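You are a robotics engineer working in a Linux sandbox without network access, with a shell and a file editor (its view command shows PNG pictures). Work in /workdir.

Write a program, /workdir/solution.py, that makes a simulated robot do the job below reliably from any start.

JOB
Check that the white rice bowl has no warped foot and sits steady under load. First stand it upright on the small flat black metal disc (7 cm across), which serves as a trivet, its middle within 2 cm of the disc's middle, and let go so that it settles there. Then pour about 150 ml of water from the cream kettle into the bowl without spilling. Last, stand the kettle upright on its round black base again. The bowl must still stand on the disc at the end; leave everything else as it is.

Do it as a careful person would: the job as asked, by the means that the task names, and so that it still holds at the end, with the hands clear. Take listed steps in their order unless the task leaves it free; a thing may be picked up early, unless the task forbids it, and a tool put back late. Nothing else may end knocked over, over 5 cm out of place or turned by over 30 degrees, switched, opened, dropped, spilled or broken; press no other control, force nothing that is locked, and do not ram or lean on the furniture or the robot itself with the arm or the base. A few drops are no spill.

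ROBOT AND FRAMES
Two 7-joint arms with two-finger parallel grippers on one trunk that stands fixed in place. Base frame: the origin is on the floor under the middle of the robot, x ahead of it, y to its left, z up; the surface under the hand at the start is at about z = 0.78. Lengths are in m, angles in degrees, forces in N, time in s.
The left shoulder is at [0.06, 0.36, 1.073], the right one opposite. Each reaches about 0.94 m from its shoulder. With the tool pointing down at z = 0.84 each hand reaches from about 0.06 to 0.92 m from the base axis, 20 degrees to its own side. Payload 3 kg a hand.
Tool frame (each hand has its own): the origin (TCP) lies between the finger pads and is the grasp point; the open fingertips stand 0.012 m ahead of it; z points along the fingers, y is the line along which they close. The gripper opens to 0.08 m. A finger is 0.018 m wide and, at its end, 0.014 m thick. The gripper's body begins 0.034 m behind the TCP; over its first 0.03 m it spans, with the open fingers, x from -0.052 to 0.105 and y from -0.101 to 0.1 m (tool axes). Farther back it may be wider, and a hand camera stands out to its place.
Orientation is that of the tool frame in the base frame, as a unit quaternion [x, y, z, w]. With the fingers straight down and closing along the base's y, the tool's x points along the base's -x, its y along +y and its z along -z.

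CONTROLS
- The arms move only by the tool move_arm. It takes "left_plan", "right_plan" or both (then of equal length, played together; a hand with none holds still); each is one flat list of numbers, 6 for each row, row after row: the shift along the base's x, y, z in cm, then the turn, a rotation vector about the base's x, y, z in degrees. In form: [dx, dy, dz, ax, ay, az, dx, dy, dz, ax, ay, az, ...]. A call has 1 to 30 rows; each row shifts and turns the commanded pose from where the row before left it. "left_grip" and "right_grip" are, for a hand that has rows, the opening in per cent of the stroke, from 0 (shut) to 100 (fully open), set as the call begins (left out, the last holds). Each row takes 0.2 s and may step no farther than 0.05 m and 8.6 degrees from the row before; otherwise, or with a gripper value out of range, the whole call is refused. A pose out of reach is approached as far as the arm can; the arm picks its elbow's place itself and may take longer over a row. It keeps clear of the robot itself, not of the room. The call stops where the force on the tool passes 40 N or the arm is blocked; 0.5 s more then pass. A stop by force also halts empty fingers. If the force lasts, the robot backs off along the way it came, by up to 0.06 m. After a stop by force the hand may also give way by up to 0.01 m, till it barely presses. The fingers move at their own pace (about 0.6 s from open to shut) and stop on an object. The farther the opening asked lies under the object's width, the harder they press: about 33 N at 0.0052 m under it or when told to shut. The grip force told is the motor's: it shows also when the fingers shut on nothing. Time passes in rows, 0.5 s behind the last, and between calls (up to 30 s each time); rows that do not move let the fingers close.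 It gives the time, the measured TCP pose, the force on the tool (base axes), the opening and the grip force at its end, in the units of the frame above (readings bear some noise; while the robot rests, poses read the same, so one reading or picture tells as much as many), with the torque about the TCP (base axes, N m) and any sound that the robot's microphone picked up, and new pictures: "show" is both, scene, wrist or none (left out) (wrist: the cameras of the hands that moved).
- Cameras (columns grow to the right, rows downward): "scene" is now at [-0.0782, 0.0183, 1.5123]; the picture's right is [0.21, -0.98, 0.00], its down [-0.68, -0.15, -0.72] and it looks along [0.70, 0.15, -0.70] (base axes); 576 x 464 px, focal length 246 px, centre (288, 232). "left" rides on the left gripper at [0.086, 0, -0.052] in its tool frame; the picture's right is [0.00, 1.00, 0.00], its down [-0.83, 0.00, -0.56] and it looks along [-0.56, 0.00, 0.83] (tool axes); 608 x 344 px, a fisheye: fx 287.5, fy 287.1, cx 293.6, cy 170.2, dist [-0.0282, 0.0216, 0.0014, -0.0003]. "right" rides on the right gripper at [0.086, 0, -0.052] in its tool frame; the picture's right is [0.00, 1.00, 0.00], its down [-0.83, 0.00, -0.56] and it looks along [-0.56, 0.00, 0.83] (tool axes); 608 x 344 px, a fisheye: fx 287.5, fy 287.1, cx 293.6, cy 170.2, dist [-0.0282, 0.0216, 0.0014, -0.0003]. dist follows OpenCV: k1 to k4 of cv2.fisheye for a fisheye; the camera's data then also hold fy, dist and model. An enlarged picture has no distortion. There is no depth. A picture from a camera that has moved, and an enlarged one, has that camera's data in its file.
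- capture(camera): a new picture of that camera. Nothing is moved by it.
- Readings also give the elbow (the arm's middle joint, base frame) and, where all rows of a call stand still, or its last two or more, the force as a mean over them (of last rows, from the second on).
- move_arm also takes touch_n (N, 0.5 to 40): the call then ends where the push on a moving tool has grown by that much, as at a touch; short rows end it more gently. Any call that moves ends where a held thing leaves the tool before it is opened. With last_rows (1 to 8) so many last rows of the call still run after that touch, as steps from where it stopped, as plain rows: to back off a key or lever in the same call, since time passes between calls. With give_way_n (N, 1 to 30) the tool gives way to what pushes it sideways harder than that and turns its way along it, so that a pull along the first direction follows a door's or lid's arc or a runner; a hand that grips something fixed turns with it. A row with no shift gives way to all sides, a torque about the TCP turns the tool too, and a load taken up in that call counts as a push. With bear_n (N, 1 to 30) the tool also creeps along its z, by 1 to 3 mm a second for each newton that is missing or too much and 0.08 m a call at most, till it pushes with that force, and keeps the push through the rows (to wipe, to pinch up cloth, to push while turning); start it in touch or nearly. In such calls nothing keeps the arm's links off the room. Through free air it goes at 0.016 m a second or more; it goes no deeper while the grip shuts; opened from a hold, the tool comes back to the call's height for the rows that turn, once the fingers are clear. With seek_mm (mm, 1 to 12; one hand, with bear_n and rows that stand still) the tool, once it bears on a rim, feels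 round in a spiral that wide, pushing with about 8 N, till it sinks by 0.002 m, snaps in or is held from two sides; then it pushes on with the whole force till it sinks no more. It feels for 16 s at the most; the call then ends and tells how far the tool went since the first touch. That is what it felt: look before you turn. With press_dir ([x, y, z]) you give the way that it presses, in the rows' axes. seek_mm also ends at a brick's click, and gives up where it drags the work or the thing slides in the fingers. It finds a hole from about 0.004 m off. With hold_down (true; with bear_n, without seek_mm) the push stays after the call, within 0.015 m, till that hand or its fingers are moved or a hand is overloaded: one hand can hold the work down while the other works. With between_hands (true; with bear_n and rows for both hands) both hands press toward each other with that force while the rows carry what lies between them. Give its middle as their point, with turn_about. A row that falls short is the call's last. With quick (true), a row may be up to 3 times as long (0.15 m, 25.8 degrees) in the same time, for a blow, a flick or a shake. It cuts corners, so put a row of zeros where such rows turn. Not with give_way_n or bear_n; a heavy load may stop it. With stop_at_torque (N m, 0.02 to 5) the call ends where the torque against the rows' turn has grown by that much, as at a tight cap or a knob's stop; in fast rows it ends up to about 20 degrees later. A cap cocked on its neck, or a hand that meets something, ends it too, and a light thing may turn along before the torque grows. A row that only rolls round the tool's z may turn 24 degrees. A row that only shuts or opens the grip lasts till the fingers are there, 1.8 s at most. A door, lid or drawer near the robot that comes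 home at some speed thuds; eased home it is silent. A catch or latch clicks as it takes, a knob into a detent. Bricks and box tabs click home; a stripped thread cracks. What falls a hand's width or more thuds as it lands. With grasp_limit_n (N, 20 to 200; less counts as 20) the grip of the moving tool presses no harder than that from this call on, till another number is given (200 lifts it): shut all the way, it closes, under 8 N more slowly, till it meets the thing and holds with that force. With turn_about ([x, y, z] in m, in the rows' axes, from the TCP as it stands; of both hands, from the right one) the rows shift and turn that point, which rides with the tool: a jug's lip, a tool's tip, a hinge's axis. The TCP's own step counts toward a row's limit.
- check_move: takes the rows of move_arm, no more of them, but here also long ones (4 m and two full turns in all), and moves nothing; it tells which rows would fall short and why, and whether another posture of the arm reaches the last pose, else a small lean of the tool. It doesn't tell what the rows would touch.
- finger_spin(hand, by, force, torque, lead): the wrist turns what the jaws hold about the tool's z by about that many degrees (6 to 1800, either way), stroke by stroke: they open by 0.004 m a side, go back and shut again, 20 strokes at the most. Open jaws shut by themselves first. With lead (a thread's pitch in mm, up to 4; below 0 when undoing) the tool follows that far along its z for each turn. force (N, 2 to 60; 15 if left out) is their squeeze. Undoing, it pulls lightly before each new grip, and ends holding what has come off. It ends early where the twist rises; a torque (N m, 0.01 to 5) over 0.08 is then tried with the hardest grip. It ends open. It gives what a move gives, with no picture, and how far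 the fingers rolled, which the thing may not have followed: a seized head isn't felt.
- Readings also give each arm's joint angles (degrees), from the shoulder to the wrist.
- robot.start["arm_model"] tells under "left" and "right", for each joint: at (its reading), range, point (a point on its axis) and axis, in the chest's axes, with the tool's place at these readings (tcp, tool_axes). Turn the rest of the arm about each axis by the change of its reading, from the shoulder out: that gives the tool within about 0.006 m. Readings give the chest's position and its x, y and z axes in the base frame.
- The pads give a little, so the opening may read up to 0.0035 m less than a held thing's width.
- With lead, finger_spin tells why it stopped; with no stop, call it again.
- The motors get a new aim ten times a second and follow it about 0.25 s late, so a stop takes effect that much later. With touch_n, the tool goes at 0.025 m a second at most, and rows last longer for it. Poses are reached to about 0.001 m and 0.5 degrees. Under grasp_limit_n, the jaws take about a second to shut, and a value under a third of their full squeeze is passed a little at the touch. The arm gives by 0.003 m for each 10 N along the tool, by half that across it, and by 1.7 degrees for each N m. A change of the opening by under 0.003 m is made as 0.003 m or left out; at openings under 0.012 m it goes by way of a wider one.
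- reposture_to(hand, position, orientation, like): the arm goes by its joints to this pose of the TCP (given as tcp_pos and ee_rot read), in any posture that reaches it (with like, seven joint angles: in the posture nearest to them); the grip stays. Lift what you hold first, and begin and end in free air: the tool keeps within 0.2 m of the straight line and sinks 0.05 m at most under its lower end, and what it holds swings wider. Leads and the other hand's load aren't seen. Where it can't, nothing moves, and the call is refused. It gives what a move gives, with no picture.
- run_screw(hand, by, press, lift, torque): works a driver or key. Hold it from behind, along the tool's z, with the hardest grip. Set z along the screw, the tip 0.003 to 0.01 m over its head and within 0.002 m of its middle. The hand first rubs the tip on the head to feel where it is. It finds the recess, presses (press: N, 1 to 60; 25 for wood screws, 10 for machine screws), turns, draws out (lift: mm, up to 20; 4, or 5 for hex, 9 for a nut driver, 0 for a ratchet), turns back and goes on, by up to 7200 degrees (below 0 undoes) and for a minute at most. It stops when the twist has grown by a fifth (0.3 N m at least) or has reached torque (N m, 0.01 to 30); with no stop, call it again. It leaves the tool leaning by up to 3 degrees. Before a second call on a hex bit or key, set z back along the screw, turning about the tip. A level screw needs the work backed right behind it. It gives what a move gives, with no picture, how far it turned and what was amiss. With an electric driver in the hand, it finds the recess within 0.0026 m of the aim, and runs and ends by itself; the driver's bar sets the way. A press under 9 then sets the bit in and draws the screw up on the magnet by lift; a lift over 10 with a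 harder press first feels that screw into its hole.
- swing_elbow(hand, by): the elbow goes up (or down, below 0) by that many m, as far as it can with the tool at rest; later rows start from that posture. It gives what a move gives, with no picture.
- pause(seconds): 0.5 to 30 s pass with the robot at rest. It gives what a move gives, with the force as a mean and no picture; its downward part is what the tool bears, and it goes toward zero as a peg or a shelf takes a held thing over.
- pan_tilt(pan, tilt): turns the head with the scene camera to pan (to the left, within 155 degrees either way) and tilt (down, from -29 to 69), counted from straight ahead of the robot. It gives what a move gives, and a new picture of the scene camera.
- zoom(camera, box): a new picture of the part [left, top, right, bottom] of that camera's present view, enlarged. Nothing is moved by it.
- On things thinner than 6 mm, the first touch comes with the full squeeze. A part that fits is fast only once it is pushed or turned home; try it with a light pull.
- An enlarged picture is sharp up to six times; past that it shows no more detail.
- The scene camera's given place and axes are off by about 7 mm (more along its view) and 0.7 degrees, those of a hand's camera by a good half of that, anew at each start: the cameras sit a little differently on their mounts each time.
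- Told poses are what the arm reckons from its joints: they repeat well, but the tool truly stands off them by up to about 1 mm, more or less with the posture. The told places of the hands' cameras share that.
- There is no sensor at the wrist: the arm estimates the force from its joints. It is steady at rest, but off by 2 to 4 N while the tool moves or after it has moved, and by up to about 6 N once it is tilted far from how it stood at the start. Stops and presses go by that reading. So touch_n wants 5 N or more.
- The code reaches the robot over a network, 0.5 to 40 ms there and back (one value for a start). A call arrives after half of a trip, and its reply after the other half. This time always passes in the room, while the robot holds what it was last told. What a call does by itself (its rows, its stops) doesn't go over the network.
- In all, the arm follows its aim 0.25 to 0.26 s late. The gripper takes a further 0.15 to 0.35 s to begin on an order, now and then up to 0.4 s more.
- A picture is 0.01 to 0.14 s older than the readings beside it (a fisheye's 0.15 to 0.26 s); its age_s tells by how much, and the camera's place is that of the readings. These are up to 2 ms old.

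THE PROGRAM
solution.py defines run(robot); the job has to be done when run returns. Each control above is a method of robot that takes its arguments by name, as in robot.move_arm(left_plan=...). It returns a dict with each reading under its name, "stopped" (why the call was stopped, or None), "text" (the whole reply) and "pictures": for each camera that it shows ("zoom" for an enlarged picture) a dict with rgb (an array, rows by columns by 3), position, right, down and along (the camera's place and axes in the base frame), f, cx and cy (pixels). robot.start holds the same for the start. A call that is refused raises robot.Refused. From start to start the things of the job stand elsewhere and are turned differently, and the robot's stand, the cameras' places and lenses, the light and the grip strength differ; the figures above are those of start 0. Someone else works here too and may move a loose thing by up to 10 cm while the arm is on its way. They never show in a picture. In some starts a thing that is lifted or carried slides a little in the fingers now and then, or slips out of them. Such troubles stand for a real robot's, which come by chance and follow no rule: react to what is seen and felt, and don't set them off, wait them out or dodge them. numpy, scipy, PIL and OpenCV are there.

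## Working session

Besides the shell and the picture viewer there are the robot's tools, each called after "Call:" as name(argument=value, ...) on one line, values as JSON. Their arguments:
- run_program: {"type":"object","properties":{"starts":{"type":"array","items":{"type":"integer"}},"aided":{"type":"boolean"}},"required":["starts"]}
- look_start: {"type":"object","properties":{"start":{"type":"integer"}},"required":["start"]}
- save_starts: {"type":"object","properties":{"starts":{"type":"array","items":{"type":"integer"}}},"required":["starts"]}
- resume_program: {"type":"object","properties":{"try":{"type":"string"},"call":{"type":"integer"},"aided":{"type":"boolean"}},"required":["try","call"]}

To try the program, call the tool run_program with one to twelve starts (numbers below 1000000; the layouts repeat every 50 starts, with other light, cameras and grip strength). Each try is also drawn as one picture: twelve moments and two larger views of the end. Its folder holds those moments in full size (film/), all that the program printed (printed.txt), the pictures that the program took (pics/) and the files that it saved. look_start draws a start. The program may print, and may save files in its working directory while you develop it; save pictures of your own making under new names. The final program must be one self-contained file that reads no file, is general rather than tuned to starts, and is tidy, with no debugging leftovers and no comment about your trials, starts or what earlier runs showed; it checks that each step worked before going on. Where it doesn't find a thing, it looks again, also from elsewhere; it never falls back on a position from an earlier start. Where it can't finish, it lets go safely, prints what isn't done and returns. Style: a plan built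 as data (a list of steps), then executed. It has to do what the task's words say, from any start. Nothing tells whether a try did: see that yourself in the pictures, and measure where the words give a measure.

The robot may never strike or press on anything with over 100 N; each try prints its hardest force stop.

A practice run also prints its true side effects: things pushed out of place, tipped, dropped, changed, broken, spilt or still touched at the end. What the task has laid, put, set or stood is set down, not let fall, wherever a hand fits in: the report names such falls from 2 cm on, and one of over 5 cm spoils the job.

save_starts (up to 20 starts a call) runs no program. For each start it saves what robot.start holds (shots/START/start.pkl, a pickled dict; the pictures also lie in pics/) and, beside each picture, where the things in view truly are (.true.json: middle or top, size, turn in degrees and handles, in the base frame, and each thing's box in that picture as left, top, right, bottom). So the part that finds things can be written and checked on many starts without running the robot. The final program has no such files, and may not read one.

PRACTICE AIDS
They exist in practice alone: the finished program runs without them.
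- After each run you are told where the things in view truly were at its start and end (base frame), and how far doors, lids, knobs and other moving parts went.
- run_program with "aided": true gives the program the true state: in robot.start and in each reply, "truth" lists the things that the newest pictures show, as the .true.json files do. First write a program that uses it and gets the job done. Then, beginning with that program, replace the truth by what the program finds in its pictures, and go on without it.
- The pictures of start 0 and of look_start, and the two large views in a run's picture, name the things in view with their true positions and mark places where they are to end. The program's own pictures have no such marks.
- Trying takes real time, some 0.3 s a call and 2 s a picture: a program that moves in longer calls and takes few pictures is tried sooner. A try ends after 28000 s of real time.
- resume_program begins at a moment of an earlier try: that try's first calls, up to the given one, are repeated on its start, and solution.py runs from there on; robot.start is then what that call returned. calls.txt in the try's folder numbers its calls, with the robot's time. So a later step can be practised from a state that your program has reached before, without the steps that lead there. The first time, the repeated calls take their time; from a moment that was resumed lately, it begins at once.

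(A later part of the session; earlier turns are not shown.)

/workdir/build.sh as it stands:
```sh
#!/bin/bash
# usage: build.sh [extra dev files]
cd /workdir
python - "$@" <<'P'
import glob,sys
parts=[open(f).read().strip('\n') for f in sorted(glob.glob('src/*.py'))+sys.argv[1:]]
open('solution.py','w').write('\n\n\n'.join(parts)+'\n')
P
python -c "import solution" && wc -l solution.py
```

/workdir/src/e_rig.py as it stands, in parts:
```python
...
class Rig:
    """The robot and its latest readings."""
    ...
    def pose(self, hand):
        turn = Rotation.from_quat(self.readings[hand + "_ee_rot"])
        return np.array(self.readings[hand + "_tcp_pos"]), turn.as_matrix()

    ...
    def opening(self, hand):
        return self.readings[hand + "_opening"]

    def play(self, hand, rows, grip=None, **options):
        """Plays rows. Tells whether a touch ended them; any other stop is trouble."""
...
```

View /tmp/m.png

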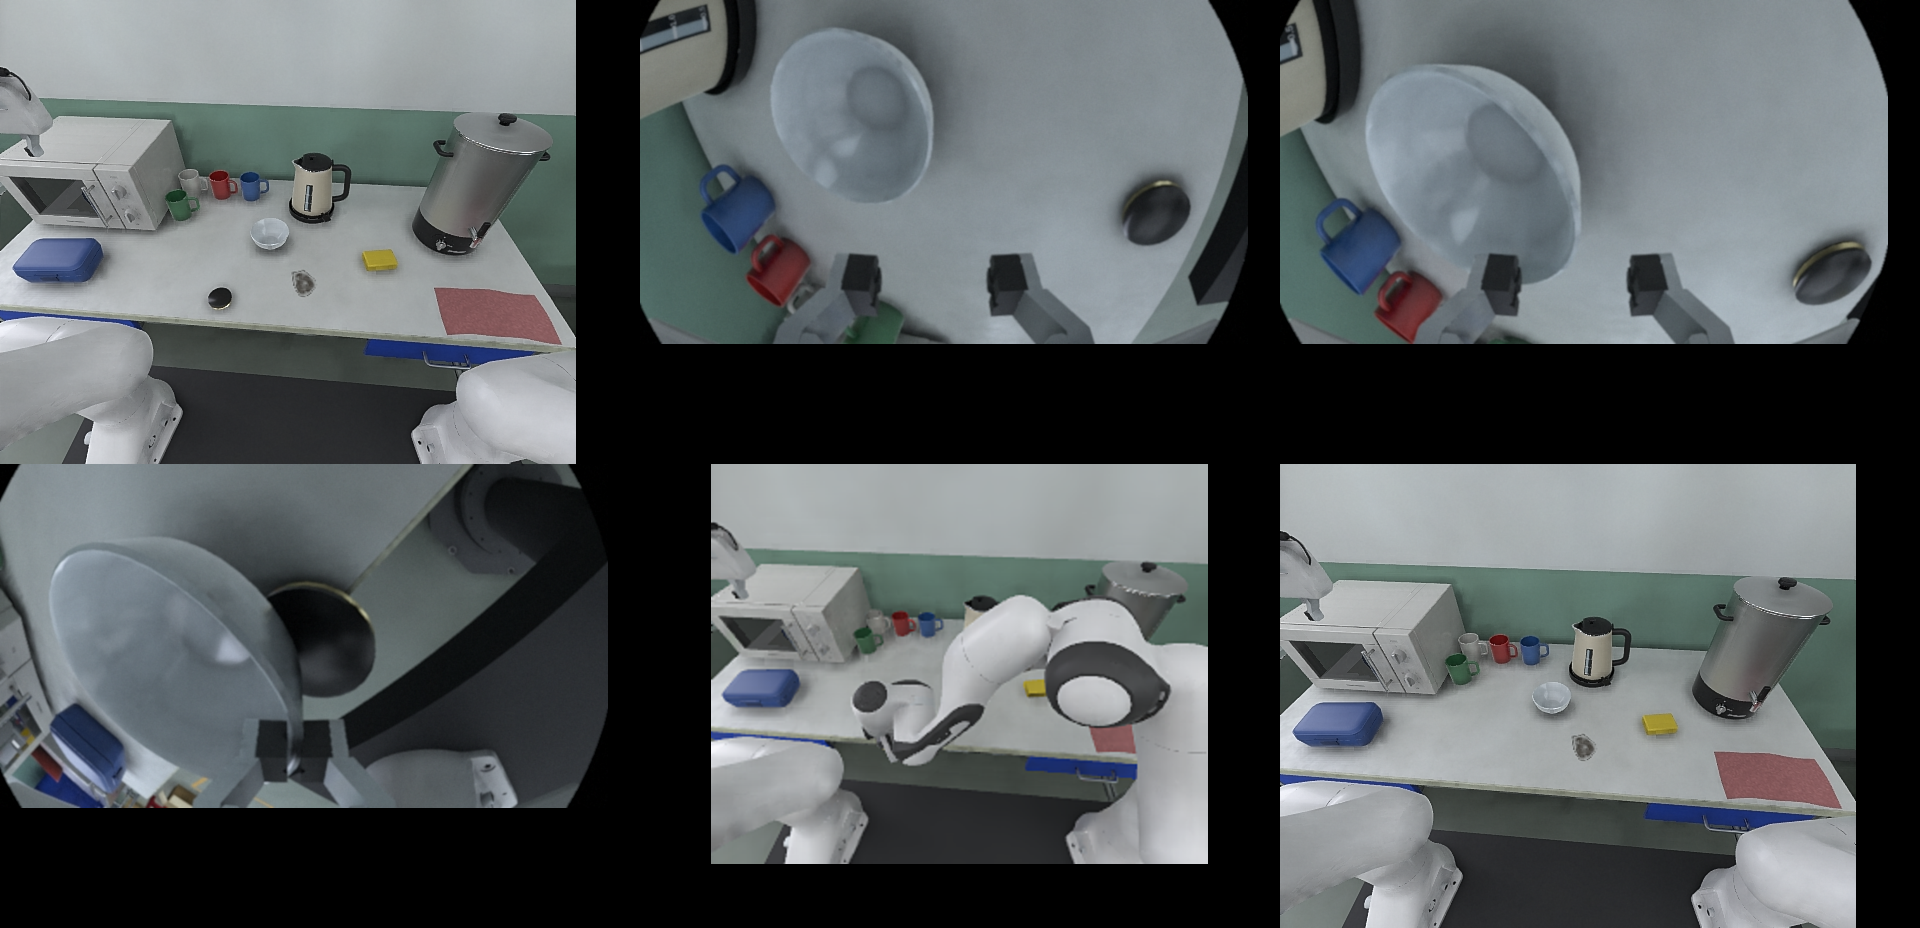

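```bash
cd /workdir && cat > dev/x9.py <<'P'
def run(robot):
    rig=Rig.__new__(Rig); rig.robot=robot; rig.readings=robot.start; h='right'
    rig.play(h,np.zeros((2,6)),show='both')
    T={t['name']:t for t in rig.readings['truth']}; p,R=rig.pose(h)
    print(rig.readings['t'],p,rig.opening(h),rig.readings[h+'_gripper_force'],[(n,T[n]['centre'],T[n]['tilt']) for n in('rice bowl','burner cap') if n in T])
P
./build.sh dev/x9.py
```

```text
1290 solution.py
```

Call:
resume_program(try="042_start44", call=18, aided=true)

```text
start 44: the program ran to its end; ended at 32 s after 1 calls; force stops 0; side effects: rice bowl is still touched; picture: runs/043_start44/film.png
truly, at the start (base frame, m): rice bowl middle [0.589, 0.119, 0.812], turned 112.0 degrees; burner cap middle [0.35, 0.24, 0.788], turned 51.0 degrees; kettle middle [0.79, -0.052, 0.894], turned -90.0 degrees; kettle lid middle [0.791, -0.024, 0.995], turned to -0.0 degrees (shut 0.0, open 82.0); microwave power dial middle [0.59, 0.597, 0.974], turned to 180.0 degrees (shut 0.0, open 180.0); urn lid middle [0.691, -0.51, 1.187], turned -90.0 degrees; kettle switch middle [0.693, -0.076, 0.818], turned to -0.0 degrees (shut 0.0, open 14.0); sponge middle [0.53, -0.25, 0.795]; mug middle [0.713, 0.463, 0.828], turned -80.0 degrees; microwave timer dial middle [0.59, 0.597, 0.877], turned to -0.0 degrees (shut 0.0, open 300.0); urn tap lever middle [0.535, -0.51, 0.953], turned to 0.0 degrees (shut 0.0, open 60.0)
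truly, at the end (base frame, m): rice bowl middle [0.587, 0.116, 0.842], turned 108.0 degrees; burner cap middle [0.35, 0.24, 0.788], turned 51.0 degrees; kettle middle [0.79, -0.052, 0.894], turned -90.0 degrees; kettle base top [0.79, -0.021, 0.797], turned 0.0 degrees; kettle switch middle [0.693, -0.076, 0.818], turned to -0.0 degrees (shut 0.0, open 14.0); kettle base middle [0.79, -0.021, 0.791], turned -90.0 degrees; kettle lid middle [0.791, -0.024, 0.995], turned to -0.0 degrees (shut 0.0, open 82.0); mug middle [0.851, 0.212, 0.828], turned -86.0 degrees; sponge middle [0.53, -0.25, 0.795]; mug middle [0.846, 0.338, 0.828], turned -103.0 degrees; mug middle [0.713, 0.463, 0.828], turned -80.0 degrees; microwave power dial middle [0.59, 0.597, 0.974], turned to 180.0 degrees (shut 0.0, open 180.0)
truly, parts that move: kettle lid turns from 0 (shut) to 82 (open) degrees: -0 at the start, -0 to -0 on the way, -0 at the end; microwave power dial turns from 0 (shut) to 180 (open) degrees: 180 at the start, 180 to 180 on the way, 180 at the end; kettle switch turns from 0 (shut) to 14 (open) degrees: -0 at the start, -0 to -0 on the way, -0 at the end; microwave timer dial turns from 0 (shut) to 300 (open) degrees: -0 at the start, -0 to -0 on the way, -0 at the end; urn tap lever turns from 0 (shut) to 60 (open) degrees: 0 at the start, 0 to 0 on the way, 0 at the end
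31.9 [0.5289 0.1306 0.8611] 0.0048 33.0 [('rice bowl', [0.587, 0.116, 0.842], 2), ('burner cap', [0.35, 0.24, 0.788], 0)]
```

Call:
resume_program(try="042_start44", call=19, aided=true)

```text
start 44: the program ran to its end; ended at 34 s after 1 calls; force stops 0; side effects: rice bowl is still touched; picture: runs/044_start44/film.png
truly, at the start (base frame, m): rice bowl middle [0.589, 0.119, 0.812], turned 112.0 degrees; burner cap middle [0.35, 0.24, 0.788], turned 51.0 degrees; kettle middle [0.79, -0.052, 0.894], turned -90.0 degrees; kettle lid middle [0.791, -0.024, 0.995], turned to -0.0 degrees (shut 0.0, open 82.0); microwave power dial middle [0.59, 0.597, 0.974], turned to 180.0 degrees (shut 0.0, open 180.0); urn lid middle [0.691, -0.51, 1.187], turned -90.0 degrees; kettle switch middle [0.693, -0.076, 0.818], turned to -0.0 degrees (shut 0.0, open 14.0); sponge middle [0.53, -0.25, 0.795]; mug middle [0.713, 0.463, 0.828], turned -80.0 degrees; microwave timer dial middle [0.59, 0.597, 0.877], turned to -0.0 degrees (shut 0.0, open 300.0); urn tap lever middle [0.535, -0.51, 0.953], turned to 0.0 degrees (shut 0.0, open 60.0)
truly, at the end (base frame, m): rice bowl middle [0.46, 0.191, 0.823], turned 130.0 degrees; burner cap middle [0.35, 0.24, 0.788], turned 51.0 degrees; kettle middle [0.79, -0.052, 0.894], turned -90.0 degrees; microwave power dial middle [0.59, 0.597, 0.974], turned to 180.0 degrees (shut 0.0, open 180.0); mug middle [0.713, 0.463, 0.828], turned -80.0 degrees; kettle base middle [0.79, -0.021, 0.791], turned -90.0 degrees
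truly, parts that move: kettle lid turns from 0 (shut) to 82 (open) degrees: -0 at the start, -0 to -0 on the way, -0 at the end; microwave power dial turns from 0 (shut) to 180 (open) degrees: 180 at the start, 180 to 180 on the way, 180 at the end; kettle switch turns from 0 (shut) to 14 (open) degrees: -0 at the start, -0 to -0 on the way, -0 at the end; microwave timer dial turns from 0 (shut) to 300 (open) degrees: -0 at the start, -0 to -0 on the way, -0 at the end; urn tap lever turns from 0 (shut) to 60 (open) degrees: 0 at the start, 0 to 0 on the way, 0 at the end
34.0 [0.3968 0.1836 0.8586] 0.0046 33.3 [('rice bowl', [0.46, 0.191, 0.823], 1), ('burner cap', [0.35, 0.24, 0.788], 0)]
```

Call:
resume_program(try="042_start44", call=20, aided=true)

```text
start 44: the program ran to its end; ended at 36 s after 1 calls; force stops 0; side effects: rice bowl is still touched; picture: runs/045_start44/film.png
truly, at the start (base frame, m): rice bowl middle [0.589, 0.119, 0.812], turned 112.0 degrees; burner cap middle [0.35, 0.24, 0.788], turned 51.0 degrees; kettle middle [0.79, -0.052, 0.894], turned -90.0 degrees; kettle lid middle [0.791, -0.024, 0.995], turned to -0.0 degrees (shut 0.0, open 82.0); microwave power dial middle [0.59, 0.597, 0.974], turned to 180.0 degrees (shut 0.0, open 180.0); urn lid middle [0.691, -0.51, 1.187], turned -90.0 degrees; kettle switch middle [0.693, -0.076, 0.818], turned to -0.0 degrees (shut 0.0, open 14.0); sponge middle [0.53, -0.25, 0.795]; mug middle [0.713, 0.463, 0.828], turned -80.0 degrees; microwave timer dial middle [0.59, 0.597, 0.877], turned to -0.0 degrees (shut 0.0, open 300.0); urn tap lever middle [0.535, -0.51, 0.953], turned to 0.0 degrees (shut 0.0, open 60.0)
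truly, at the end (base frame, m): rice bowl middle [0.328, 0.284, 0.828], turned 150.0 degrees; burner cap middle [0.346, 0.241, 0.788], turned 53.0 degrees; kettle middle [0.79, -0.052, 0.894], turned -90.0 degrees; microwave power dial middle [0.59, 0.597, 0.974], turned to 180.0 degrees (shut 0.0, open 180.0)
truly, parts that move: kettle lid turns from 0 (shut) to 82 (open) degrees: -0 at the start, -0 to -0 on the way, -0 at the end; microwave power dial turns from 0 (shut) to 180 (open) degrees: 180 at the start, 180 to 180 on the way, 180 at the end; kettle switch turns from 0 (shut) to 14 (open) degrees: -0 at the start, -0 to -0 on the way, -0 at the end; microwave timer dial turns from 0 (shut) to 300 (open) degrees: -0 at the start, -0 to -0 on the way, -0 at the end; urn tap lever turns from 0 (shut) to 60 (open) degrees: 0 at the start, 0 to 0 on the way, 0 at the end
36.1 [0.2711 0.2529 0.8603] 0.004 33.3 [('rice bowl', [0.328, 0.284, 0.828], 2), ('burner cap', [0.346, 0.241, 0.788], 0)]
```

```bash
cd /workdir; ls; ls src dev; wc -l src/*.py; cat build.sh
```

```text
build.sh
dev
pics
runs
shots
solution.py
src
src_v1
src_v2
start0
dev:
__pycache__
an.py
bf.py
cam.py
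e1.py
e2.py
e3.py
e4.py
e5.py
e6.py
e7.py
e8.py
e9.py
ed.py
h1.py
hb.py
k1.py
k2.py
kin.py
layouts.py
lib.py
logs.py
mkx.py
mont.py
plan1.py
plan2.py
plan3.py
plan4.py
plan5.py
proto.py
rep.py
s2.py
s3.py
shape.py
shim.py
summ.py
sv.py
tw.py
unused.py
v0.py
v1.py
v2.py
w0.py
w1.py
w2.py
x1.py
x2.py
x3.py
x4.py
x5.py
x6.py
x7.py
x8.py
x9.py

src:
a_geometry.py
b_arm.py
c_camera.py
d_things.py
e_rig.py
f_routes.py
g_job.py
  153 src/a_geometry.py
  179 src/b_arm.py
  103 src/c_camera.py
  186 src/d_things.py
   99 src/e_rig.py
  113 src/f_routes.py
  440 src/g_job.py
 1273 total
#!/bin/bash
# usage: build.sh [extra dev files]
cd /workdir
python - "$@" <<'P'
import glob,sys
parts=[open(f).read().strip('\n') for f in sorted(glob.glob('src/*.py'))+sys.argv[1:]]
open('solution.py','w').write('\n\n\n'.join(parts)+'\n')
P
python -c "import solution" && wc -l solution.py
```

```bash
cd /workdir; cat src/g_job.py
```

```text
# ---------------------------------------------------------------- the job

HEAD_POSES = [(5, 45), (25, 50), (-15, 50), (5, 62)]
LONGEST_STROKE = 38
DRY_DIP, LAST_DIP = 64, 106                     # the hand's dips between which the kettle pours
# Where to stop pouring for 150 ml: a pool looks smaller while it first fills, and larger while it is topped up.
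FIRST_LEVEL, LAST_LEVEL = 135, 163
LEAST_ML = 138
ATTEMPTS = 12


class Job:
    """The steps of the job. Each checks its own result and raises Trouble if it is not there."""

    def __init__(self, robot):
        self.rig = Rig(robot)
        self.scene = SimpleNamespace()  # where the things were last seen
        self.hand = self.way = None     # the working hand, and its way with the bowl or the kettle
        self.trail = []                 # that hand's poses since it left its home pose
        self.load, self.mark = None, 0  # what it holds, and how long the trail was when it took that
        self.hang = None                # the pose of the held kettle in the tool frame
        self.tilts = []                 # the kettle's tilt at each pose of the trail
        self.covered = False            # whether the bowl has been let go over the disc
        self.placed = False             # whether it stands well on it
        self.water = 0.0                # the ml in it
        self.seated = True              # whether the kettle stands well on its base

    # ------------------------------------------------------------ there and back

    def go(self, *poses, **options):
        for pose in poses:
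            self.trail.append(self.rig.pose(self.hand))
            self.rig.move(self.hand, pose, **options)

    def feel_for(self, pose, name):
        self.trail.append(self.rig.pose(self.hand))
        touched = self.rig.move(self.hand, pose, step=0.01, touch_n=8)
        if touched and np.linalg.norm(self.rig.pose(self.hand)[0] - pose[0]) > 0.006:
            raise Trouble(f"the hand touched something on its way to the {name}")

    def go_back(self, mark=0, **options):
        """Retraces the trail down to a mark, leaving out poses that the arm cannot take again."""
        while back := self.trail[mark:]:
            try:
                self.rig.move(self.hand, *back[::-1], **options)
                del self.trail[mark:]
            except Trouble as trouble:
                nearest = np.argmin([unlike(self.rig.pose(self.hand), pose) for pose in back])
                del self.trail[mark + nearest:]
                if not isinstance(trouble, OutOfReach):
                    raise

    def let_go(self):
        """Sets down what the hand holds, where it came from, and takes the hand home."""
        if self.load == "kettle":
            self.lower_kettle()
        elif self.load == "bowl":
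            if self.rig.opening(self.hand) > 0.002:
                self.go_back(self.mark, step=0.02, turn=4)
                self.lower_bowl(raised(self.rig.pose(self.hand), -CARRY_HEIGHT - 0.005))
            self.release_bowl()
        else:
            self.rig.grip(self.hand, 60)
        self.go_back()

    # ------------------------------------------------------------ looking round

    def clear_view(self):
        for hand in HANDS:
            p, home = self.rig.pose(hand)[0], home_pose(hand)
            if apart(p, home[0]) > 0.02:
                self.rig.move(hand, (np.array([0.38, p[1], home[0][2]]), home[1]), home, step=0.04)

    def survey(self):
        """Finds the things with the head, which turns elsewhere while one of them is missing."""
        rig, scene = self.rig, self.scene
        for pan, down in HEAD_POSES:
            rig.turn_head(pan, down)
            view = Overview(rig.head)
            self.placed = self.placed and self.bowl_stands()
            if not self.placed:
                disc = self.find(view, "disc", TABLE)
                bowl = self.find(view, "bowl", TABLE + (0 if disc else DISC_HEIGHT), tip=12 * self.covered)
                if not bowl or not (disc or self.covered):
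                    continue
                scene.bowl, scene.disc = bowl[0], at_height((disc or bowl)[0], TABLE)
            kettle = self.find(view, "kettle", SEAT, yaws=range(0, 360, 60), turn=35)
            if kettle:
                self.note_kettle(kettle)
                scene.urn, scene.clutter, scene.eye = next(view.candidates("urn")), view.clutter(), rig.head.eye
                return
        raise Trouble("the bowl, the disc or the kettle is not to be seen")

    def find(self, view, name, z, **freedom):
        """The pose of a thing at the first likely place that a close look bears out."""
        for place in view.candidates(name):
            with suppress(Trouble):
                return self.rig.spot(name, at_height(place, z), 0.04, **freedom)
        return None

    def bowl_stands(self):
        """Whether the head still sees the bowl where it was stood on the disc."""
        with suppress(Trouble):
            return apart(self.rig.spot("bowl", self.scene.bowl, 0.02, tip=10)[0], self.scene.bowl) < 0.012
        return False

    def bowl_picture(self):
        return self.rig.zoom(self.scene.bowl + 0.04 * UP, 0.1)

    def bowl_by_head(self, reach):
        """The pose of the bowl on the disc, with its distance from its size."""
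        return locate("bowl", self.bowl_picture(), self.scene.bowl, reach, depth=HEAD_DEPTH, tip=10)

    def note_kettle(self, pose):
        self.scene.kettle, self.scene.spout = pose[0], bearing(pose[1][:, 0])

    def look_at_kettle(self, reach, turn):
        """Finds the standing kettle anew with the hand's camera, and returns the picture."""
        picture = self.rig.look(self.hand)
        self.note_kettle(locate("kettle", picture, self.scene.kettle, reach, 0.6, yaw=self.scene.spout, turn=turn))
        return picture

    # ------------------------------------------------------------ the bowl

    def pick_bowl(self):
        """Looks at the bowl twice on the way in, pinches its wall and lifts it."""
        rig, scene = self.rig, self.scene
        choices = [{"hand": hand, "roll": roll} for hand in HANDS for roll in (90, -90)]
        way = self.way = best_way(rig, scene, bowl_route, choices, BOWL_BOUNDS)
        hand = self.hand = way.hand
        pinch = pinch_pose(scene.bowl, way.yaw, way.roll)
        wall = pinch[0] - scene.bowl
        self.go(raised(pinch, 0.2), backed(pinch, 0.11), grip=50)
        error = locate("bowl", rig.look(hand), scene.bowl, 0.06, tip=12 * self.covered)[0] - scene.bowl
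        self.go(backed(pinch_pose(scene.bowl + error, way.yaw, way.roll), 0.045))
        foot, axes = locate("bowl", rig.look(hand), scene.bowl + error, 0.015, depth=0.015, tip=12)
        rig.true_head(at_height(error, 0))
        scene.bowl, scene.disc = foot + axes @ wall - wall, scene.disc + at_height(error, 0)
        self.feel_for(pinch_pose(scene.bowl, way.yaw, way.roll), "bowl")
        if not 0.002 < rig.grip(hand, 0) < 0.012:
            raise Trouble("the fingers missed the bowl's wall")
        self.load, self.mark = "bowl", len(self.trail)
        rig.move(hand, raised(rig.pose(hand), CARRY_HEIGHT), step=0.01)

    def place_bowl(self):
        """Sets the bowl down on the disc by touch, lets go and looks how it has settled."""
        rig, scene, hand = self.rig, self.scene, self.hand
        self.go(*bowl_route(scene, self.way)["carry"].poses, step=0.02, turn=4)
        picture = rig.look(hand)
        scene.disc = locate("disc", picture, scene.disc, 0.06, visible=0.7)[0]
        self.go(self.over_disc(picture), step=0.012, turn=3)
        over = self.over_disc(rig.look(hand))
        self.go(over, step=0.012, turn=3)
        self.covered = True
        height = self.lower_bowl(raised(over, -CARRY_HEIGHT))
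        self.release_bowl()
        scene.bowl, axes = locate("bowl", rig.look(hand), scene.disc + DISC_HEIGHT * UP, 0.025, depth=0.02, tip=15)
        if apart(scene.bowl, scene.disc) > 0.012 or tilt(axes) > 10 or height < 0.006:
            raise Trouble("the bowl does not stand well on the disc")
        self.go_back()
        rig.true_head(scene.bowl - self.bowl_by_head(0.03)[0])
        self.placed = True

    def over_disc(self, picture):
        """The tool's pose that holds the bowl level over the disc, however it hangs in the fingers."""
        p, R = self.rig.pose(self.hand)
        if self.rig.opening(self.hand) < 0.002:
            raise Trouble("the bowl has slipped out of the fingers")
        foot, axes = held_bowl(picture, (p, R), self.way.roll)
        level = swing(axes[:, 2], UP)
        return at_height(self.scene.disc, TABLE + CARRY_HEIGHT) + level @ (p - foot), level @ R

    def lower_bowl(self, down):
        """Lowers the bowl till it bears on something. Tells how far above the aim that was."""
        self.rig.move(self.hand, down, step=0.003, touch_n=5)
        return self.rig.pose(self.hand)[0][2] - down[0][2]

    def release_bowl(self):
        rig, hand = self.rig, self.hand
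        there = rig.pose(hand)
        rig.grip(hand, 40)
        self.load = None
        self.trail[1:] = [raised(there, 0.2)]
        rig.move(hand, backed(there, 0.04), step=0.012)
        rig.move(hand, backed(there, 0.11))

    def check_bowl(self):
        if not self.placed:
            raise Trouble("the bowl has left its place on the disc")

    # ------------------------------------------------------------ turning the kettle

    def turning_price(self, way):
        """What it costs to turn the kettle, on its base and in the air."""
        twist = np.abs(wrap(way.spout - self.scene.spout)) * (1 if self.seated else 100)
        return 0.001 * (twist + np.abs(way.wait_yaw - way.spout) + np.abs(way.last_turn))

    def plan_pouring(self):
        self.way = best_way(self.rig, self.scene, kettle_route, [{"hand": hand} for hand in HANDS],
                            {"spout": (-60, 60), **KETTLE_BOUNDS}, (160, 12), self.turning_price)

    def next_stroke(self):
        """How far to turn the kettle next; 0 once it stands as planned."""
        left = wrap(self.way.spout - self.scene.spout)
        return np.sign(left) * min(abs(left) + 1, LONGEST_STROKE) if abs(left) > 3 and self.seated else 0

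    def turn_kettle(self):
        """The knob may slip in the fingers, so the hand looks at the kettle after each stroke."""
        scene = self.scene
        for _ in range(10):
            if not self.next_stroke():
                return
            choices = [{"hand": hand, "by": self.next_stroke()} for hand in HANDS]
            way = best_way(self.rig, scene, twist_route, choices, TWIST_BOUNDS)
            self.hand = way.hand
            self.go(stroke_route(scene, way, scene.spout)["approach"].poses[0], grip=60)
            self.look_at_kettle(0.04, 15)
            for _ in range(4):
                way.by = self.next_stroke()
                if way.by:
                    self.stroke(way)
            self.go_back()
        raise Trouble("the kettle does not turn on its base")

    def stroke(self, way):
        rig, scene, hand = self.rig, self.scene, self.hand
        self.go(stroke_route(scene, way, scene.spout)["approach"].poses[-1])
        self.look_at_kettle(0.012, 0)
        legs = stroke_route(scene, way, scene.spout)
        knob, *arc = legs["turn"].poses
        self.feel_for(knob, "lid's knob")
        if not 0.015 < rig.grip(hand, 0) < 0.03:
            raise Trouble("the fingers missed the lid's knob")
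        self.trail[1:] = legs["leave"].poses[::-1]
        rig.move(hand, *arc, turn=4)
        rig.grip(hand, 60)
        self.go_back(1)
        scene.spout += way.by / 2
        self.look_at_kettle(0.015, abs(way.by) / 2 + 8)

    # ------------------------------------------------------------ pouring

    def plan_again(self):
        """Fits the way to the kettle as it now stands, and looks at bowl and base while nothing hides them."""
        self.check_bowl()
        rig, scene = self.rig, self.scene
        self.way = best_way(rig, scene, kettle_route, [{"hand": self.way.hand, "spout": scene.spout}],
                            KETTLE_BOUNDS, (120, 8), self.turning_price, guess=self.way)
        scene.bowl_by_head, scene.base_by_head = self.bowl_by_head(0.015), rig.spot("base", scene.kettle, 0.03)[0]

    def lift_kettle(self):
        """Shuts the fingers behind the handle, so that its bar is caught however weak their grip is."""
        rig, scene = self.rig, self.scene
        hand = self.hand = self.way.hand
        self.go(*kettle_route(scene, self.way)["approach"].poses, grip=70)
        self.look_at_kettle(0.04, 15)
        self.go(backed(hook_pose(scene.kettle, scene.spout), HOOK_BACK))
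        scene.base = locate("base", self.look_at_kettle(0.012, 6), scene.kettle, 0.03, visible=0.6)[0]
        self.way.spout = scene.spout
        self.feel_for(hook_pose(scene.kettle, scene.spout), "handle")
        rig.grip(hand, 0, grasp_limit_n=20, give_way_n=6)
        if rig.grip(hand, 0, grasp_limit_n=200) > 0.004:
            raise Trouble("the fingers did not shut behind the handle")
        self.load, self.mark, self.seated = "kettle", len(self.trail), False
        wedged = rig.pose(hand)[0], tool_axes(scene.spout, -WEDGED)
        rig.move(hand, wedged, raised(wedged, 0.04), step=0.006, turn=1.5)
        self.look_at_load()
        if (rig.pose(hand)[0] + rig.pose(hand)[1] @ self.hang[0])[2] < SEAT + 0.02:
            raise Trouble("the kettle has slid in the hand")
        rig.move(hand, kettle_route(scene, self.way)["lift"].poses[-1], step=0.02, turn=3)

    def look_at_load(self, quick=False):
        self.hang = held_kettle(self.rig.look(self.hand), self.rig.pose(self.hand), quick)

    def kettle_axes(self):
        return self.rig.pose(self.hand)[1] @ self.hang[1]

    def carry_kettle(self):
        """Brings the lip over the bowl, and makes sure that the bowl has not stirred meanwhile."""
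        self.go(*kettle_route(self.scene, self.way)["carry"].poses, step=0.02, turn=3)
        self.look_at_load()
        self.tip(35, step=0.02, turn=3)
        self.tip(46, step=0.015, turn=2)
        foot, axes = self.scene.bowl_by_head
        match = fit(self.bowl_picture(), bowl_model, lambda dx, dy: (foot + vectors(dx, dy, 0.0), axes), [0.002] * 2)
        accepted("bowl", match, 0.7)

    def tip(self, dip, **pace):
        """Tips the hand with the kettle's lip over the bowl, and sees how the kettle hangs then."""
        rig, hand = self.rig, self.hand
        del self.tilts[len(self.trail):]
        self.tilts += [tilt(self.kettle_axes())] * (len(self.trail) + 1 - len(self.tilts))
        self.go(pour_pose(self.scene.bowl, self.way.wait_yaw + self.way.last_turn, dip, self.hang),
                show="wrist", **pace)
        self.hang = held_kettle(rig.picture(hand), rig.pose(hand), quick=True)

    def gauge(self):
        return water_in(self.bowl_picture(), self.scene.bowl_by_head)

    def pour(self):
        """Pours, tips back, measures the still pool, and tops it up if it is short."""
        dry_dip = DRY_DIP
        for _ in range(4):
            self.pour_to(np.clip(self.water + 45, FIRST_LEVEL, LAST_LEVEL), dry_dip)
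            dry_dip = dip_of(self.rig.pose(self.hand)[1]) - 2
            dry = np.flatnonzero(np.array(self.tilts) < tilt(self.kettle_axes()) - 5)
            self.go_back(max([self.mark + 2, *dry]), step=0.02, turn=3.5)
            self.rig.rest(4)
            self.look_at_load(quick=True)
            self.water = self.gauge()
            if self.water >= LEAST_ML:
                return
        raise Trouble(f"only {self.water:.0f} ml are in the bowl")

    def pour_to(self, level, dry_dip):
        """Tips the kettle on whenever the water runs too slowly, till the pool is about to reach the level.
        Up to dry_dip no water is expected."""
        rig, hand = self.rig, self.hand
        flow, settled = 0, True
        for _ in range(150):
            dip, missing, then = dip_of(rig.pose(hand)[1]), level - self.water, rig.readings["t"]
            if flow >= missing or dip > LAST_DIP:
                return
            if flow > missing / 6 or not settled:
                settled = True
                rig.rest(0.5)
            else:
                settled = self.water == 0 or dip < dry_dip - 3
                self.tip(dip + np.clip(max(dry_dip - dip, missing / 45), 0.8, 3), step=0.01, turn=1.5)
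            lapse = rig.readings["t"] - then
            water = self.gauge() or self.water + flow * lapse
            flow, self.water = (flow + (water - self.water) / lapse) / 2, water

    # ------------------------------------------------------------ putting the kettle back

    def return_kettle(self):
        """Looks whether the base has been moved, sets the kettle on it and checks its seat."""
        rig, scene = self.rig, self.scene
        if len(self.trail) > self.mark + 1:
            self.go_back(self.mark + 1, step=0.02, turn=3.5)
            with suppress(Trouble):
                shift = rig.spot("base", scene.base_by_head, 0.11)[0] - scene.base_by_head
                if np.linalg.norm(shift) > 0.004:
                    scene.base = scene.base + shift
        self.lower_kettle()
        scene.kettle = scene.base
        picture = self.look_at_kettle(0.02, 8)
        if apart(scene.kettle, locate("base", picture, scene.base, 0.02, visible=0.6)[0]) > 0.008:
            raise Trouble("the kettle does not stand well on its base")
        self.seated = True
        self.go_back()

    def lower_kettle(self):
        """Stands the held kettle on its base, lets go and backs off."""
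        rig, hand, scene = self.rig, self.hand, self.scene
        self.go_back(self.mark, step=0.02, turn=3)
        for height, pace in ((0.02, {"step": 0.012}), (-0.015, {"step": 0.003, "touch_n": 12})):
            self.hang = usual_hang(0)
            with suppress(Trouble):
                self.look_at_load()
            R = swing(self.kettle_axes()[:, 2], UP) @ rig.pose(hand)[1]
            p = scene.base + height * UP - R @ self.hang[0]
            rig.move(hand, (at_height(p, max(p[2], rig.pose(hand)[0][2] - 0.05)), R), (p, R), turn=2, **pace)
        hook = rig.pose(hand)[0], tool_axes(scene.spout, 0)
        rig.move(hand, hook, turn=1.5)
        rig.grip(hand, 70)
        self.load = None
        del self.trail[self.mark - 1:]
        rig.move(hand, backed(hook, HOOK_BACK), step=0.012)


# ---------------------------------------------------------------- the plan

def always(job):
    return True


def hand_out(job):
    return bool(job.trail)


def bowl_astray(job):
    return not job.placed


def water_short(job):
    return job.water < LEAST_ML


def kettle_astray(job):
    return not job.seated


def kettle_wanted(job):
    return water_short(job) or kettle_astray(job)


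LET_GO = ("let go and take the hand back", Job.let_go, hand_out)
PLAN = [  # what is to be done, how, and when it is still needed
    LET_GO,
    ("clear the view of the counter", Job.clear_view, always),
    ("find the things", Job.survey, bowl_astray),
    ("pick up the bowl", Job.pick_bowl, bowl_astray),
    ("stand the bowl on the disc", Job.place_bowl, bowl_astray),
    ("look at the things again", Job.survey, always),
    ("check that the bowl stands on the disc", Job.check_bowl, always),
    ("choose a hand and a way for the kettle", Job.plan_pouring, kettle_wanted),
    ("turn the kettle's handle toward that hand", Job.turn_kettle, kettle_wanted),
    ("look at the turned kettle", Job.survey, kettle_wanted),
    ("fit the way to the turned kettle", Job.plan_again, kettle_wanted),
    ("lift the kettle", Job.lift_kettle, kettle_wanted),
    ("carry the kettle to the bowl", Job.carry_kettle, water_short),
    ("pour 150 ml into the bowl", Job.pour, water_short),
    ("stand the kettle on its base", Job.return_kettle, kettle_astray),
    ("look at the result", Job.survey, always),
    ("check that the bowl still stands on the disc", Job.check_bowl, always),
]
GOALS = [("standing the bowl on the disc", bowl_astray), ("pouring 150 ml into the bowl", water_short),
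         ("standing the kettle on its base", kettle_astray), ("taking the hand clear", hand_out)]


def carry_out(job, plan):
    """Runs the steps that are still needed. Tells whether all of them worked."""
    for name, step, needed in plan:
        try:
            if needed(job):
                step(job)
        except (Trouble, job.rig.robot.Refused) as trouble:
            print(f"Could not {name}: {trouble}.")
            return False
    return True


def run(robot):
    job = Job(robot)
    if any(carry_out(job, PLAN) for _ in range(ATTEMPTS)):
        print(f"Done: the bowl stands on the disc with about {job.water:.0f} ml, the kettle on its base.")
    else:
        carry_out(job, [LET_GO])
        print("Not done:", "; ".join(goal for goal, missed in GOALS if missed(job)) or "the last check")
```

```bash
cd /workdir; cat src/f_routes.py src/e_rig.py
```

```text
# ---------------------------------------------------------------- routes
# A route names the legs of an errand. It depends on a way: a hand and some free parameters,
# which are chosen by simulating the arm along the route.

Leg = namedtuple("Leg", "poses shape obstacles")
CARRY_HEIGHT = 0.03
HOOK_BACK = 0.075


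def kettle_obstacles(foot):
    return [post(foot, 0.135, SEAT + 0.175), post(foot, 0.06, SEAT + 0.2)]


def sight(place, eye, first):
    """The head's line of sight to a place, as an obstacle that begins some way from it."""
    view = unit(eye - place)
    return cluster(rods((place + first * view, place + 0.7 * view, 0.025, 14)))


def bowl_route(scene, way):
    """Pinches the bowl's wall and carries the bowl low over the counter to the disc."""
    pinch = pinch_pose(scene.bowl, way.yaw, way.roll)
    lifted = pinch_pose(at_height(scene.bowl, TABLE + CARRY_HEIGHT), way.yaw, way.roll)
    over, R = pinch_pose(at_height(scene.disc, TABLE + CARRY_HEIGHT), way.last_yaw, way.roll)
    beside = over - 0.06 * R[..., 0]            # from here the camera sees the disc past the bowl
    midway = ((lifted[0] + beside) / 2 + np.cross(UP, beside - lifted[0]) * np.asarray(way.detour)[..., None],
              tool_axes((way.yaw + way.last_yaw) / 2, PINCH_DIP, way.roll))
    loaded, around = bowl_in_hand(way.roll), [COUNTER, scene.clutter, *kettle_obstacles(scene.kettle)]
    return {"approach": Leg([raised(pinch, 0.2)], OPEN_HAND, around),
            "pinch": Leg([pinch], PALM, around),
            "lift": Leg([lifted], loaded, around),
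            "carry": Leg([midway, (beside, R)], loaded, around),
            "set down": Leg([(over, R)], loaded, around),
            "leave": Leg([raised((over, R), 0.2), home_pose(way.hand)], OPEN_HAND, around)}


BOWL_BOUNDS = {"yaw": (-75, 75), "last_yaw": (-100, 100), "detour": (-0.4, 0.4)}


def stroke_route(scene, way, spout):
    """Turns the kettle on its base by the lid's knob, lifting a little to ease its foot."""
    over = (at_height(scene.kettle, SEAT + KNOB_HEIGHT + 0.15) - 0.14 * heading(way.yaw), tool_axes(way.yaw, 82, 180))
    arc = [raised(knob_pose(scene.kettle, spout + way.by * s, way.yaw + way.by * (s - 0.5), way.dip), 0.003 * (s > 0))
           for s in np.linspace(0, 1, 4)]
    around = [COUNTER, scene.clutter]
    return {"approach": Leg([over, backed(arc[0], 0.05)], OPEN_HAND, around),
            "turn": Leg(arc, PALM, around + kettle_obstacles(scene.kettle)),
            "leave": Leg([backed(arc[-1], 0.05), over], OPEN_HAND, around)}


def twist_route(scene, way):
    """Three strokes in a row."""
    strokes = [stroke_route(scene, way, scene.spout + k * way.by) for k in range(3)]
    legs = {(k, name): leg for k, stroke in enumerate(strokes) for name, leg in stroke.items()}
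    return {**legs, "home": Leg([home_pose(way.hand)], OPEN_HAND, [])}


TWIST_BOUNDS = {"yaw": (-70, 70), "dip": (50, 88)}


def kettle_route(scene, way):
    """Hooks the handle, carries the kettle to the bowl and tips it, with the pool in the head's sight."""
    hook = hook_pose(scene.kettle, way.spout)
    ready, wedged = backed(hook, HOOK_BACK), (hook[0], tool_axes(way.spout, -WEDGED))
    via = vectors(way.x, way.y, way.z), tool_axes(way.yaw, way.dip)
    waiting = vectors(way.wait_x, way.wait_y, way.wait_z), tool_axes(way.wait_yaw, 20)
    around = [COUNTER, scene.clutter, post(scene.bowl, BOWL_RADIUS, scene.bowl[2] + BOWL_HEIGHT)]
    watched = [COUNTER, scene.clutter, sight(scene.bowl + 0.04 * UP, scene.eye, 0.2)]

    def tipped(*dips):
        return [pour_pose(scene.bowl, way.wait_yaw + way.last_turn, dip, usual_hang(dip)) for dip in dips]
    return {"approach": Leg([via, raised(ready, 0.15)], OPEN_HAND, around + kettle_obstacles(scene.kettle)),
            "hook": Leg([ready, hook, wedged], PALM, around),
            "lift": Leg([raised(wedged, 0.04), backed(raised(hook, 0.1), 0.04)], PALM, around),
            "carry": Leg([waiting], kettle_in_hand(0), around),
            "see the base": Leg([waiting], kettle_in_hand(0), [sight(scene.kettle, scene.eye, 0.05)]),
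            "aim": Leg(tipped(35), kettle_in_hand(0), around),
            "tip": Leg(tipped(55), kettle_in_hand(0), watched),
            "pour": Leg(tipped(70, 82), kettle_in_hand(75), watched),
            "pour on": Leg(tipped(94, 101), kettle_in_hand(94), watched)}


KETTLE_BOUNDS = {"x": (0.3, 0.65), "y": (-0.4, 0.4), "z": (1.1, 1.35), "yaw": (-100, 100), "dip": (20, 70),
                 "wait_x": (0.36, 0.72), "wait_y": (-0.4, 0.45), "wait_z": (1.05, 1.3), "wait_yaw": (-100, 100),
                 "last_turn": (-100, 100)}


def best_way(rig, scene, route, choices, bounds, effort=(40, 3), price=lambda way: 0, guess=None):
    """The best way along a route that an arm can follow. Each choice fixes the hand and some parameters;
    the others are sought within the bounds, and again while no way has room to spare."""
    found, first = [], guess and [getattr(guess, name) for name in bounds]
    for least_margin in (0.01, 0.005, 0, -0.01):
        for choice in choices:
            hand, other = choice["hand"], OTHER[choice["hand"]]
            room = KEEP_OUT + [post(scene.urn, 0.16, TABLE + 0.44), *rig.arms[other].obstacles(rig.posture(other))]

            def way_of(free):
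                return SimpleNamespace(**choice, **dict(zip(bounds, free)))

            def rate(*free):
                trial = Trial(rig.arms[hand], rig.posture(hand), len(free[0]))
                for leg in route(scene, way_of(free)).values():
                    trial.through(leg.poses, leg.shape, room + leg.obstacles)
                return -trial.cost - price(way_of(free)), trial.margin

            best = search(lambda *free: rate(*free)[0], list(bounds.values()), *effort, first)[0]
            if rig.reaches(hand, [pose for leg in route(scene, way_of(best)).values() for pose in leg.poses]):
                found.append((*np.ravel(rate(*best[:, None])), way_of(best)))
        if found:
            _, margin, way = max(found, key=lambda entry: entry[0])
            if margin > least_margin:
                return way
    raise Trouble("no arm has a free way")
# ---------------------------------------------------------------- the robot

HEAD_DEPTH = 0.08


def rows_through(poses, step, turn):
    rows = []
    for (p0, R0), (p, R) in zip(poses, poses[1:]):
        rotation = Rotation.from_matrix(R @ R0.T).as_rotvec(degrees=True)
        count = int(max(np.linalg.norm(p - p0) / step, np.linalg.norm(rotation) / turn)) + 1
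        rows += [np.concatenate([100 * (p - p0), rotation]) / count] * count
    return rows


class Rig:
    """The robot and its latest readings."""

    def __init__(self, robot):
        self.robot, self.readings = robot, robot.start
        self.arms = {hand: Arm(robot.start, hand) for hand in HANDS}
        self.mounts = {hand: mount_error(Picture(robot.start["pictures"][hand]), self.pose(hand)) for hand in HANDS}
        self.head, self.head_error = None, np.zeros(3)

    def pose(self, hand):
        turn = Rotation.from_quat(self.readings[hand + "_ee_rot"])
        return np.array(self.readings[hand + "_tcp_pos"]), turn.as_matrix()

    def posture(self, hand):
        return np.radians(self.readings[hand + "_joint angles"])

    def opening(self, hand):
        return self.readings[hand + "_opening"]

    def play(self, hand, rows, grip=None, **options):
        """Plays rows. Tells whether a touch ended them; any other stop is trouble."""
        if grip is not None:
            options[hand + "_grip"] = grip
        for first in range(0, len(rows), 30):
            plan = {hand + "_plan": np.ravel(rows[first:first + 30]).tolist()}
            self.readings = self.robot.move_arm(**plan, **options)
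            stopped = self.readings["stopped"]
            if stopped and "as was asked" in stopped:
                return True
            if stopped:
                raise Trouble(f"the {hand} arm stopped: {stopped}")
            if "out of reach" in self.readings["text"]:
                break
        return False

    def move(self, hand, *poses, step=0.03, turn=6, **options):
        """Goes straight from pose to pose, by at most step and turn a row. Tells whether a touch ended it."""
        touched = self.play(hand, rows_through((self.pose(hand), *poses), step, turn), **options)
        if not touched and np.linalg.norm(self.pose(hand)[0] - poses[-1][0]) > 0.02:
            raise OutOfReach(f"the {hand} hand fell short of its aim")
        return touched

    def reaches(self, hand, poses):
        rows = rows_through((self.pose(hand), *poses), np.inf, np.inf)
        with suppress(self.robot.Refused):
            return "fall short" not in self.robot.check_move(**{hand + "_plan": np.ravel(rows).tolist()})["text"]
        return False

    def grip(self, hand, percent, **options):
        self.play(hand, np.zeros((9, 6)), grip=percent, **options)
        return self.opening(hand)

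    def rest(self, seconds):
        self.readings = self.robot.pause(seconds=seconds)

    def picture(self, hand):
        return Picture(self.readings["pictures"][hand], self.pose(hand)[1] @ self.mounts[hand])

    def look(self, hand):
        self.play(hand, np.zeros((2, 6)), show="wrist")
        return self.picture(hand)

    def turn_head(self, pan, down):
        self.readings = self.robot.pan_tilt(pan=pan, tilt=down)
        self.head = Picture(self.readings["pictures"]["scene"], self.head_error)

    def zoom(self, centre, radius):
        """An enlarged head picture of a ball in space."""
        reply = self.robot.zoom(camera="scene", box=self.head.box(centre, radius))
        return Picture(reply["pictures"]["zoom"], self.head_error)

    def spot(self, name, place, reach, yaws=(0,), **freedom):
        """The pose of a thing near the place and at its height, by the head. The head's own place is
        least sure along its view, so the distance comes from that height and not from the thing's size."""
        height, size = LOOKS[name][2:]
        picture = self.zoom(place + height * UP, size + reach)
        matches = [best_match(name, picture, place, reach, HEAD_DEPTH, yaw=yaw, **freedom) for yaw in yaws]
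        p, R = accepted(name, best_of(matches))
        ray = p + height * R[:, 2] - picture.eye
        return p + ray * (place[2] - p[2]) / ray[2], R

    def true_head(self, error):
        """Corrects the head camera's place by how far a hand found a thing from where the head saw it."""
        self.head_error = self.head_error + error
        self.head = Picture(self.head.data, self.head_error)
```

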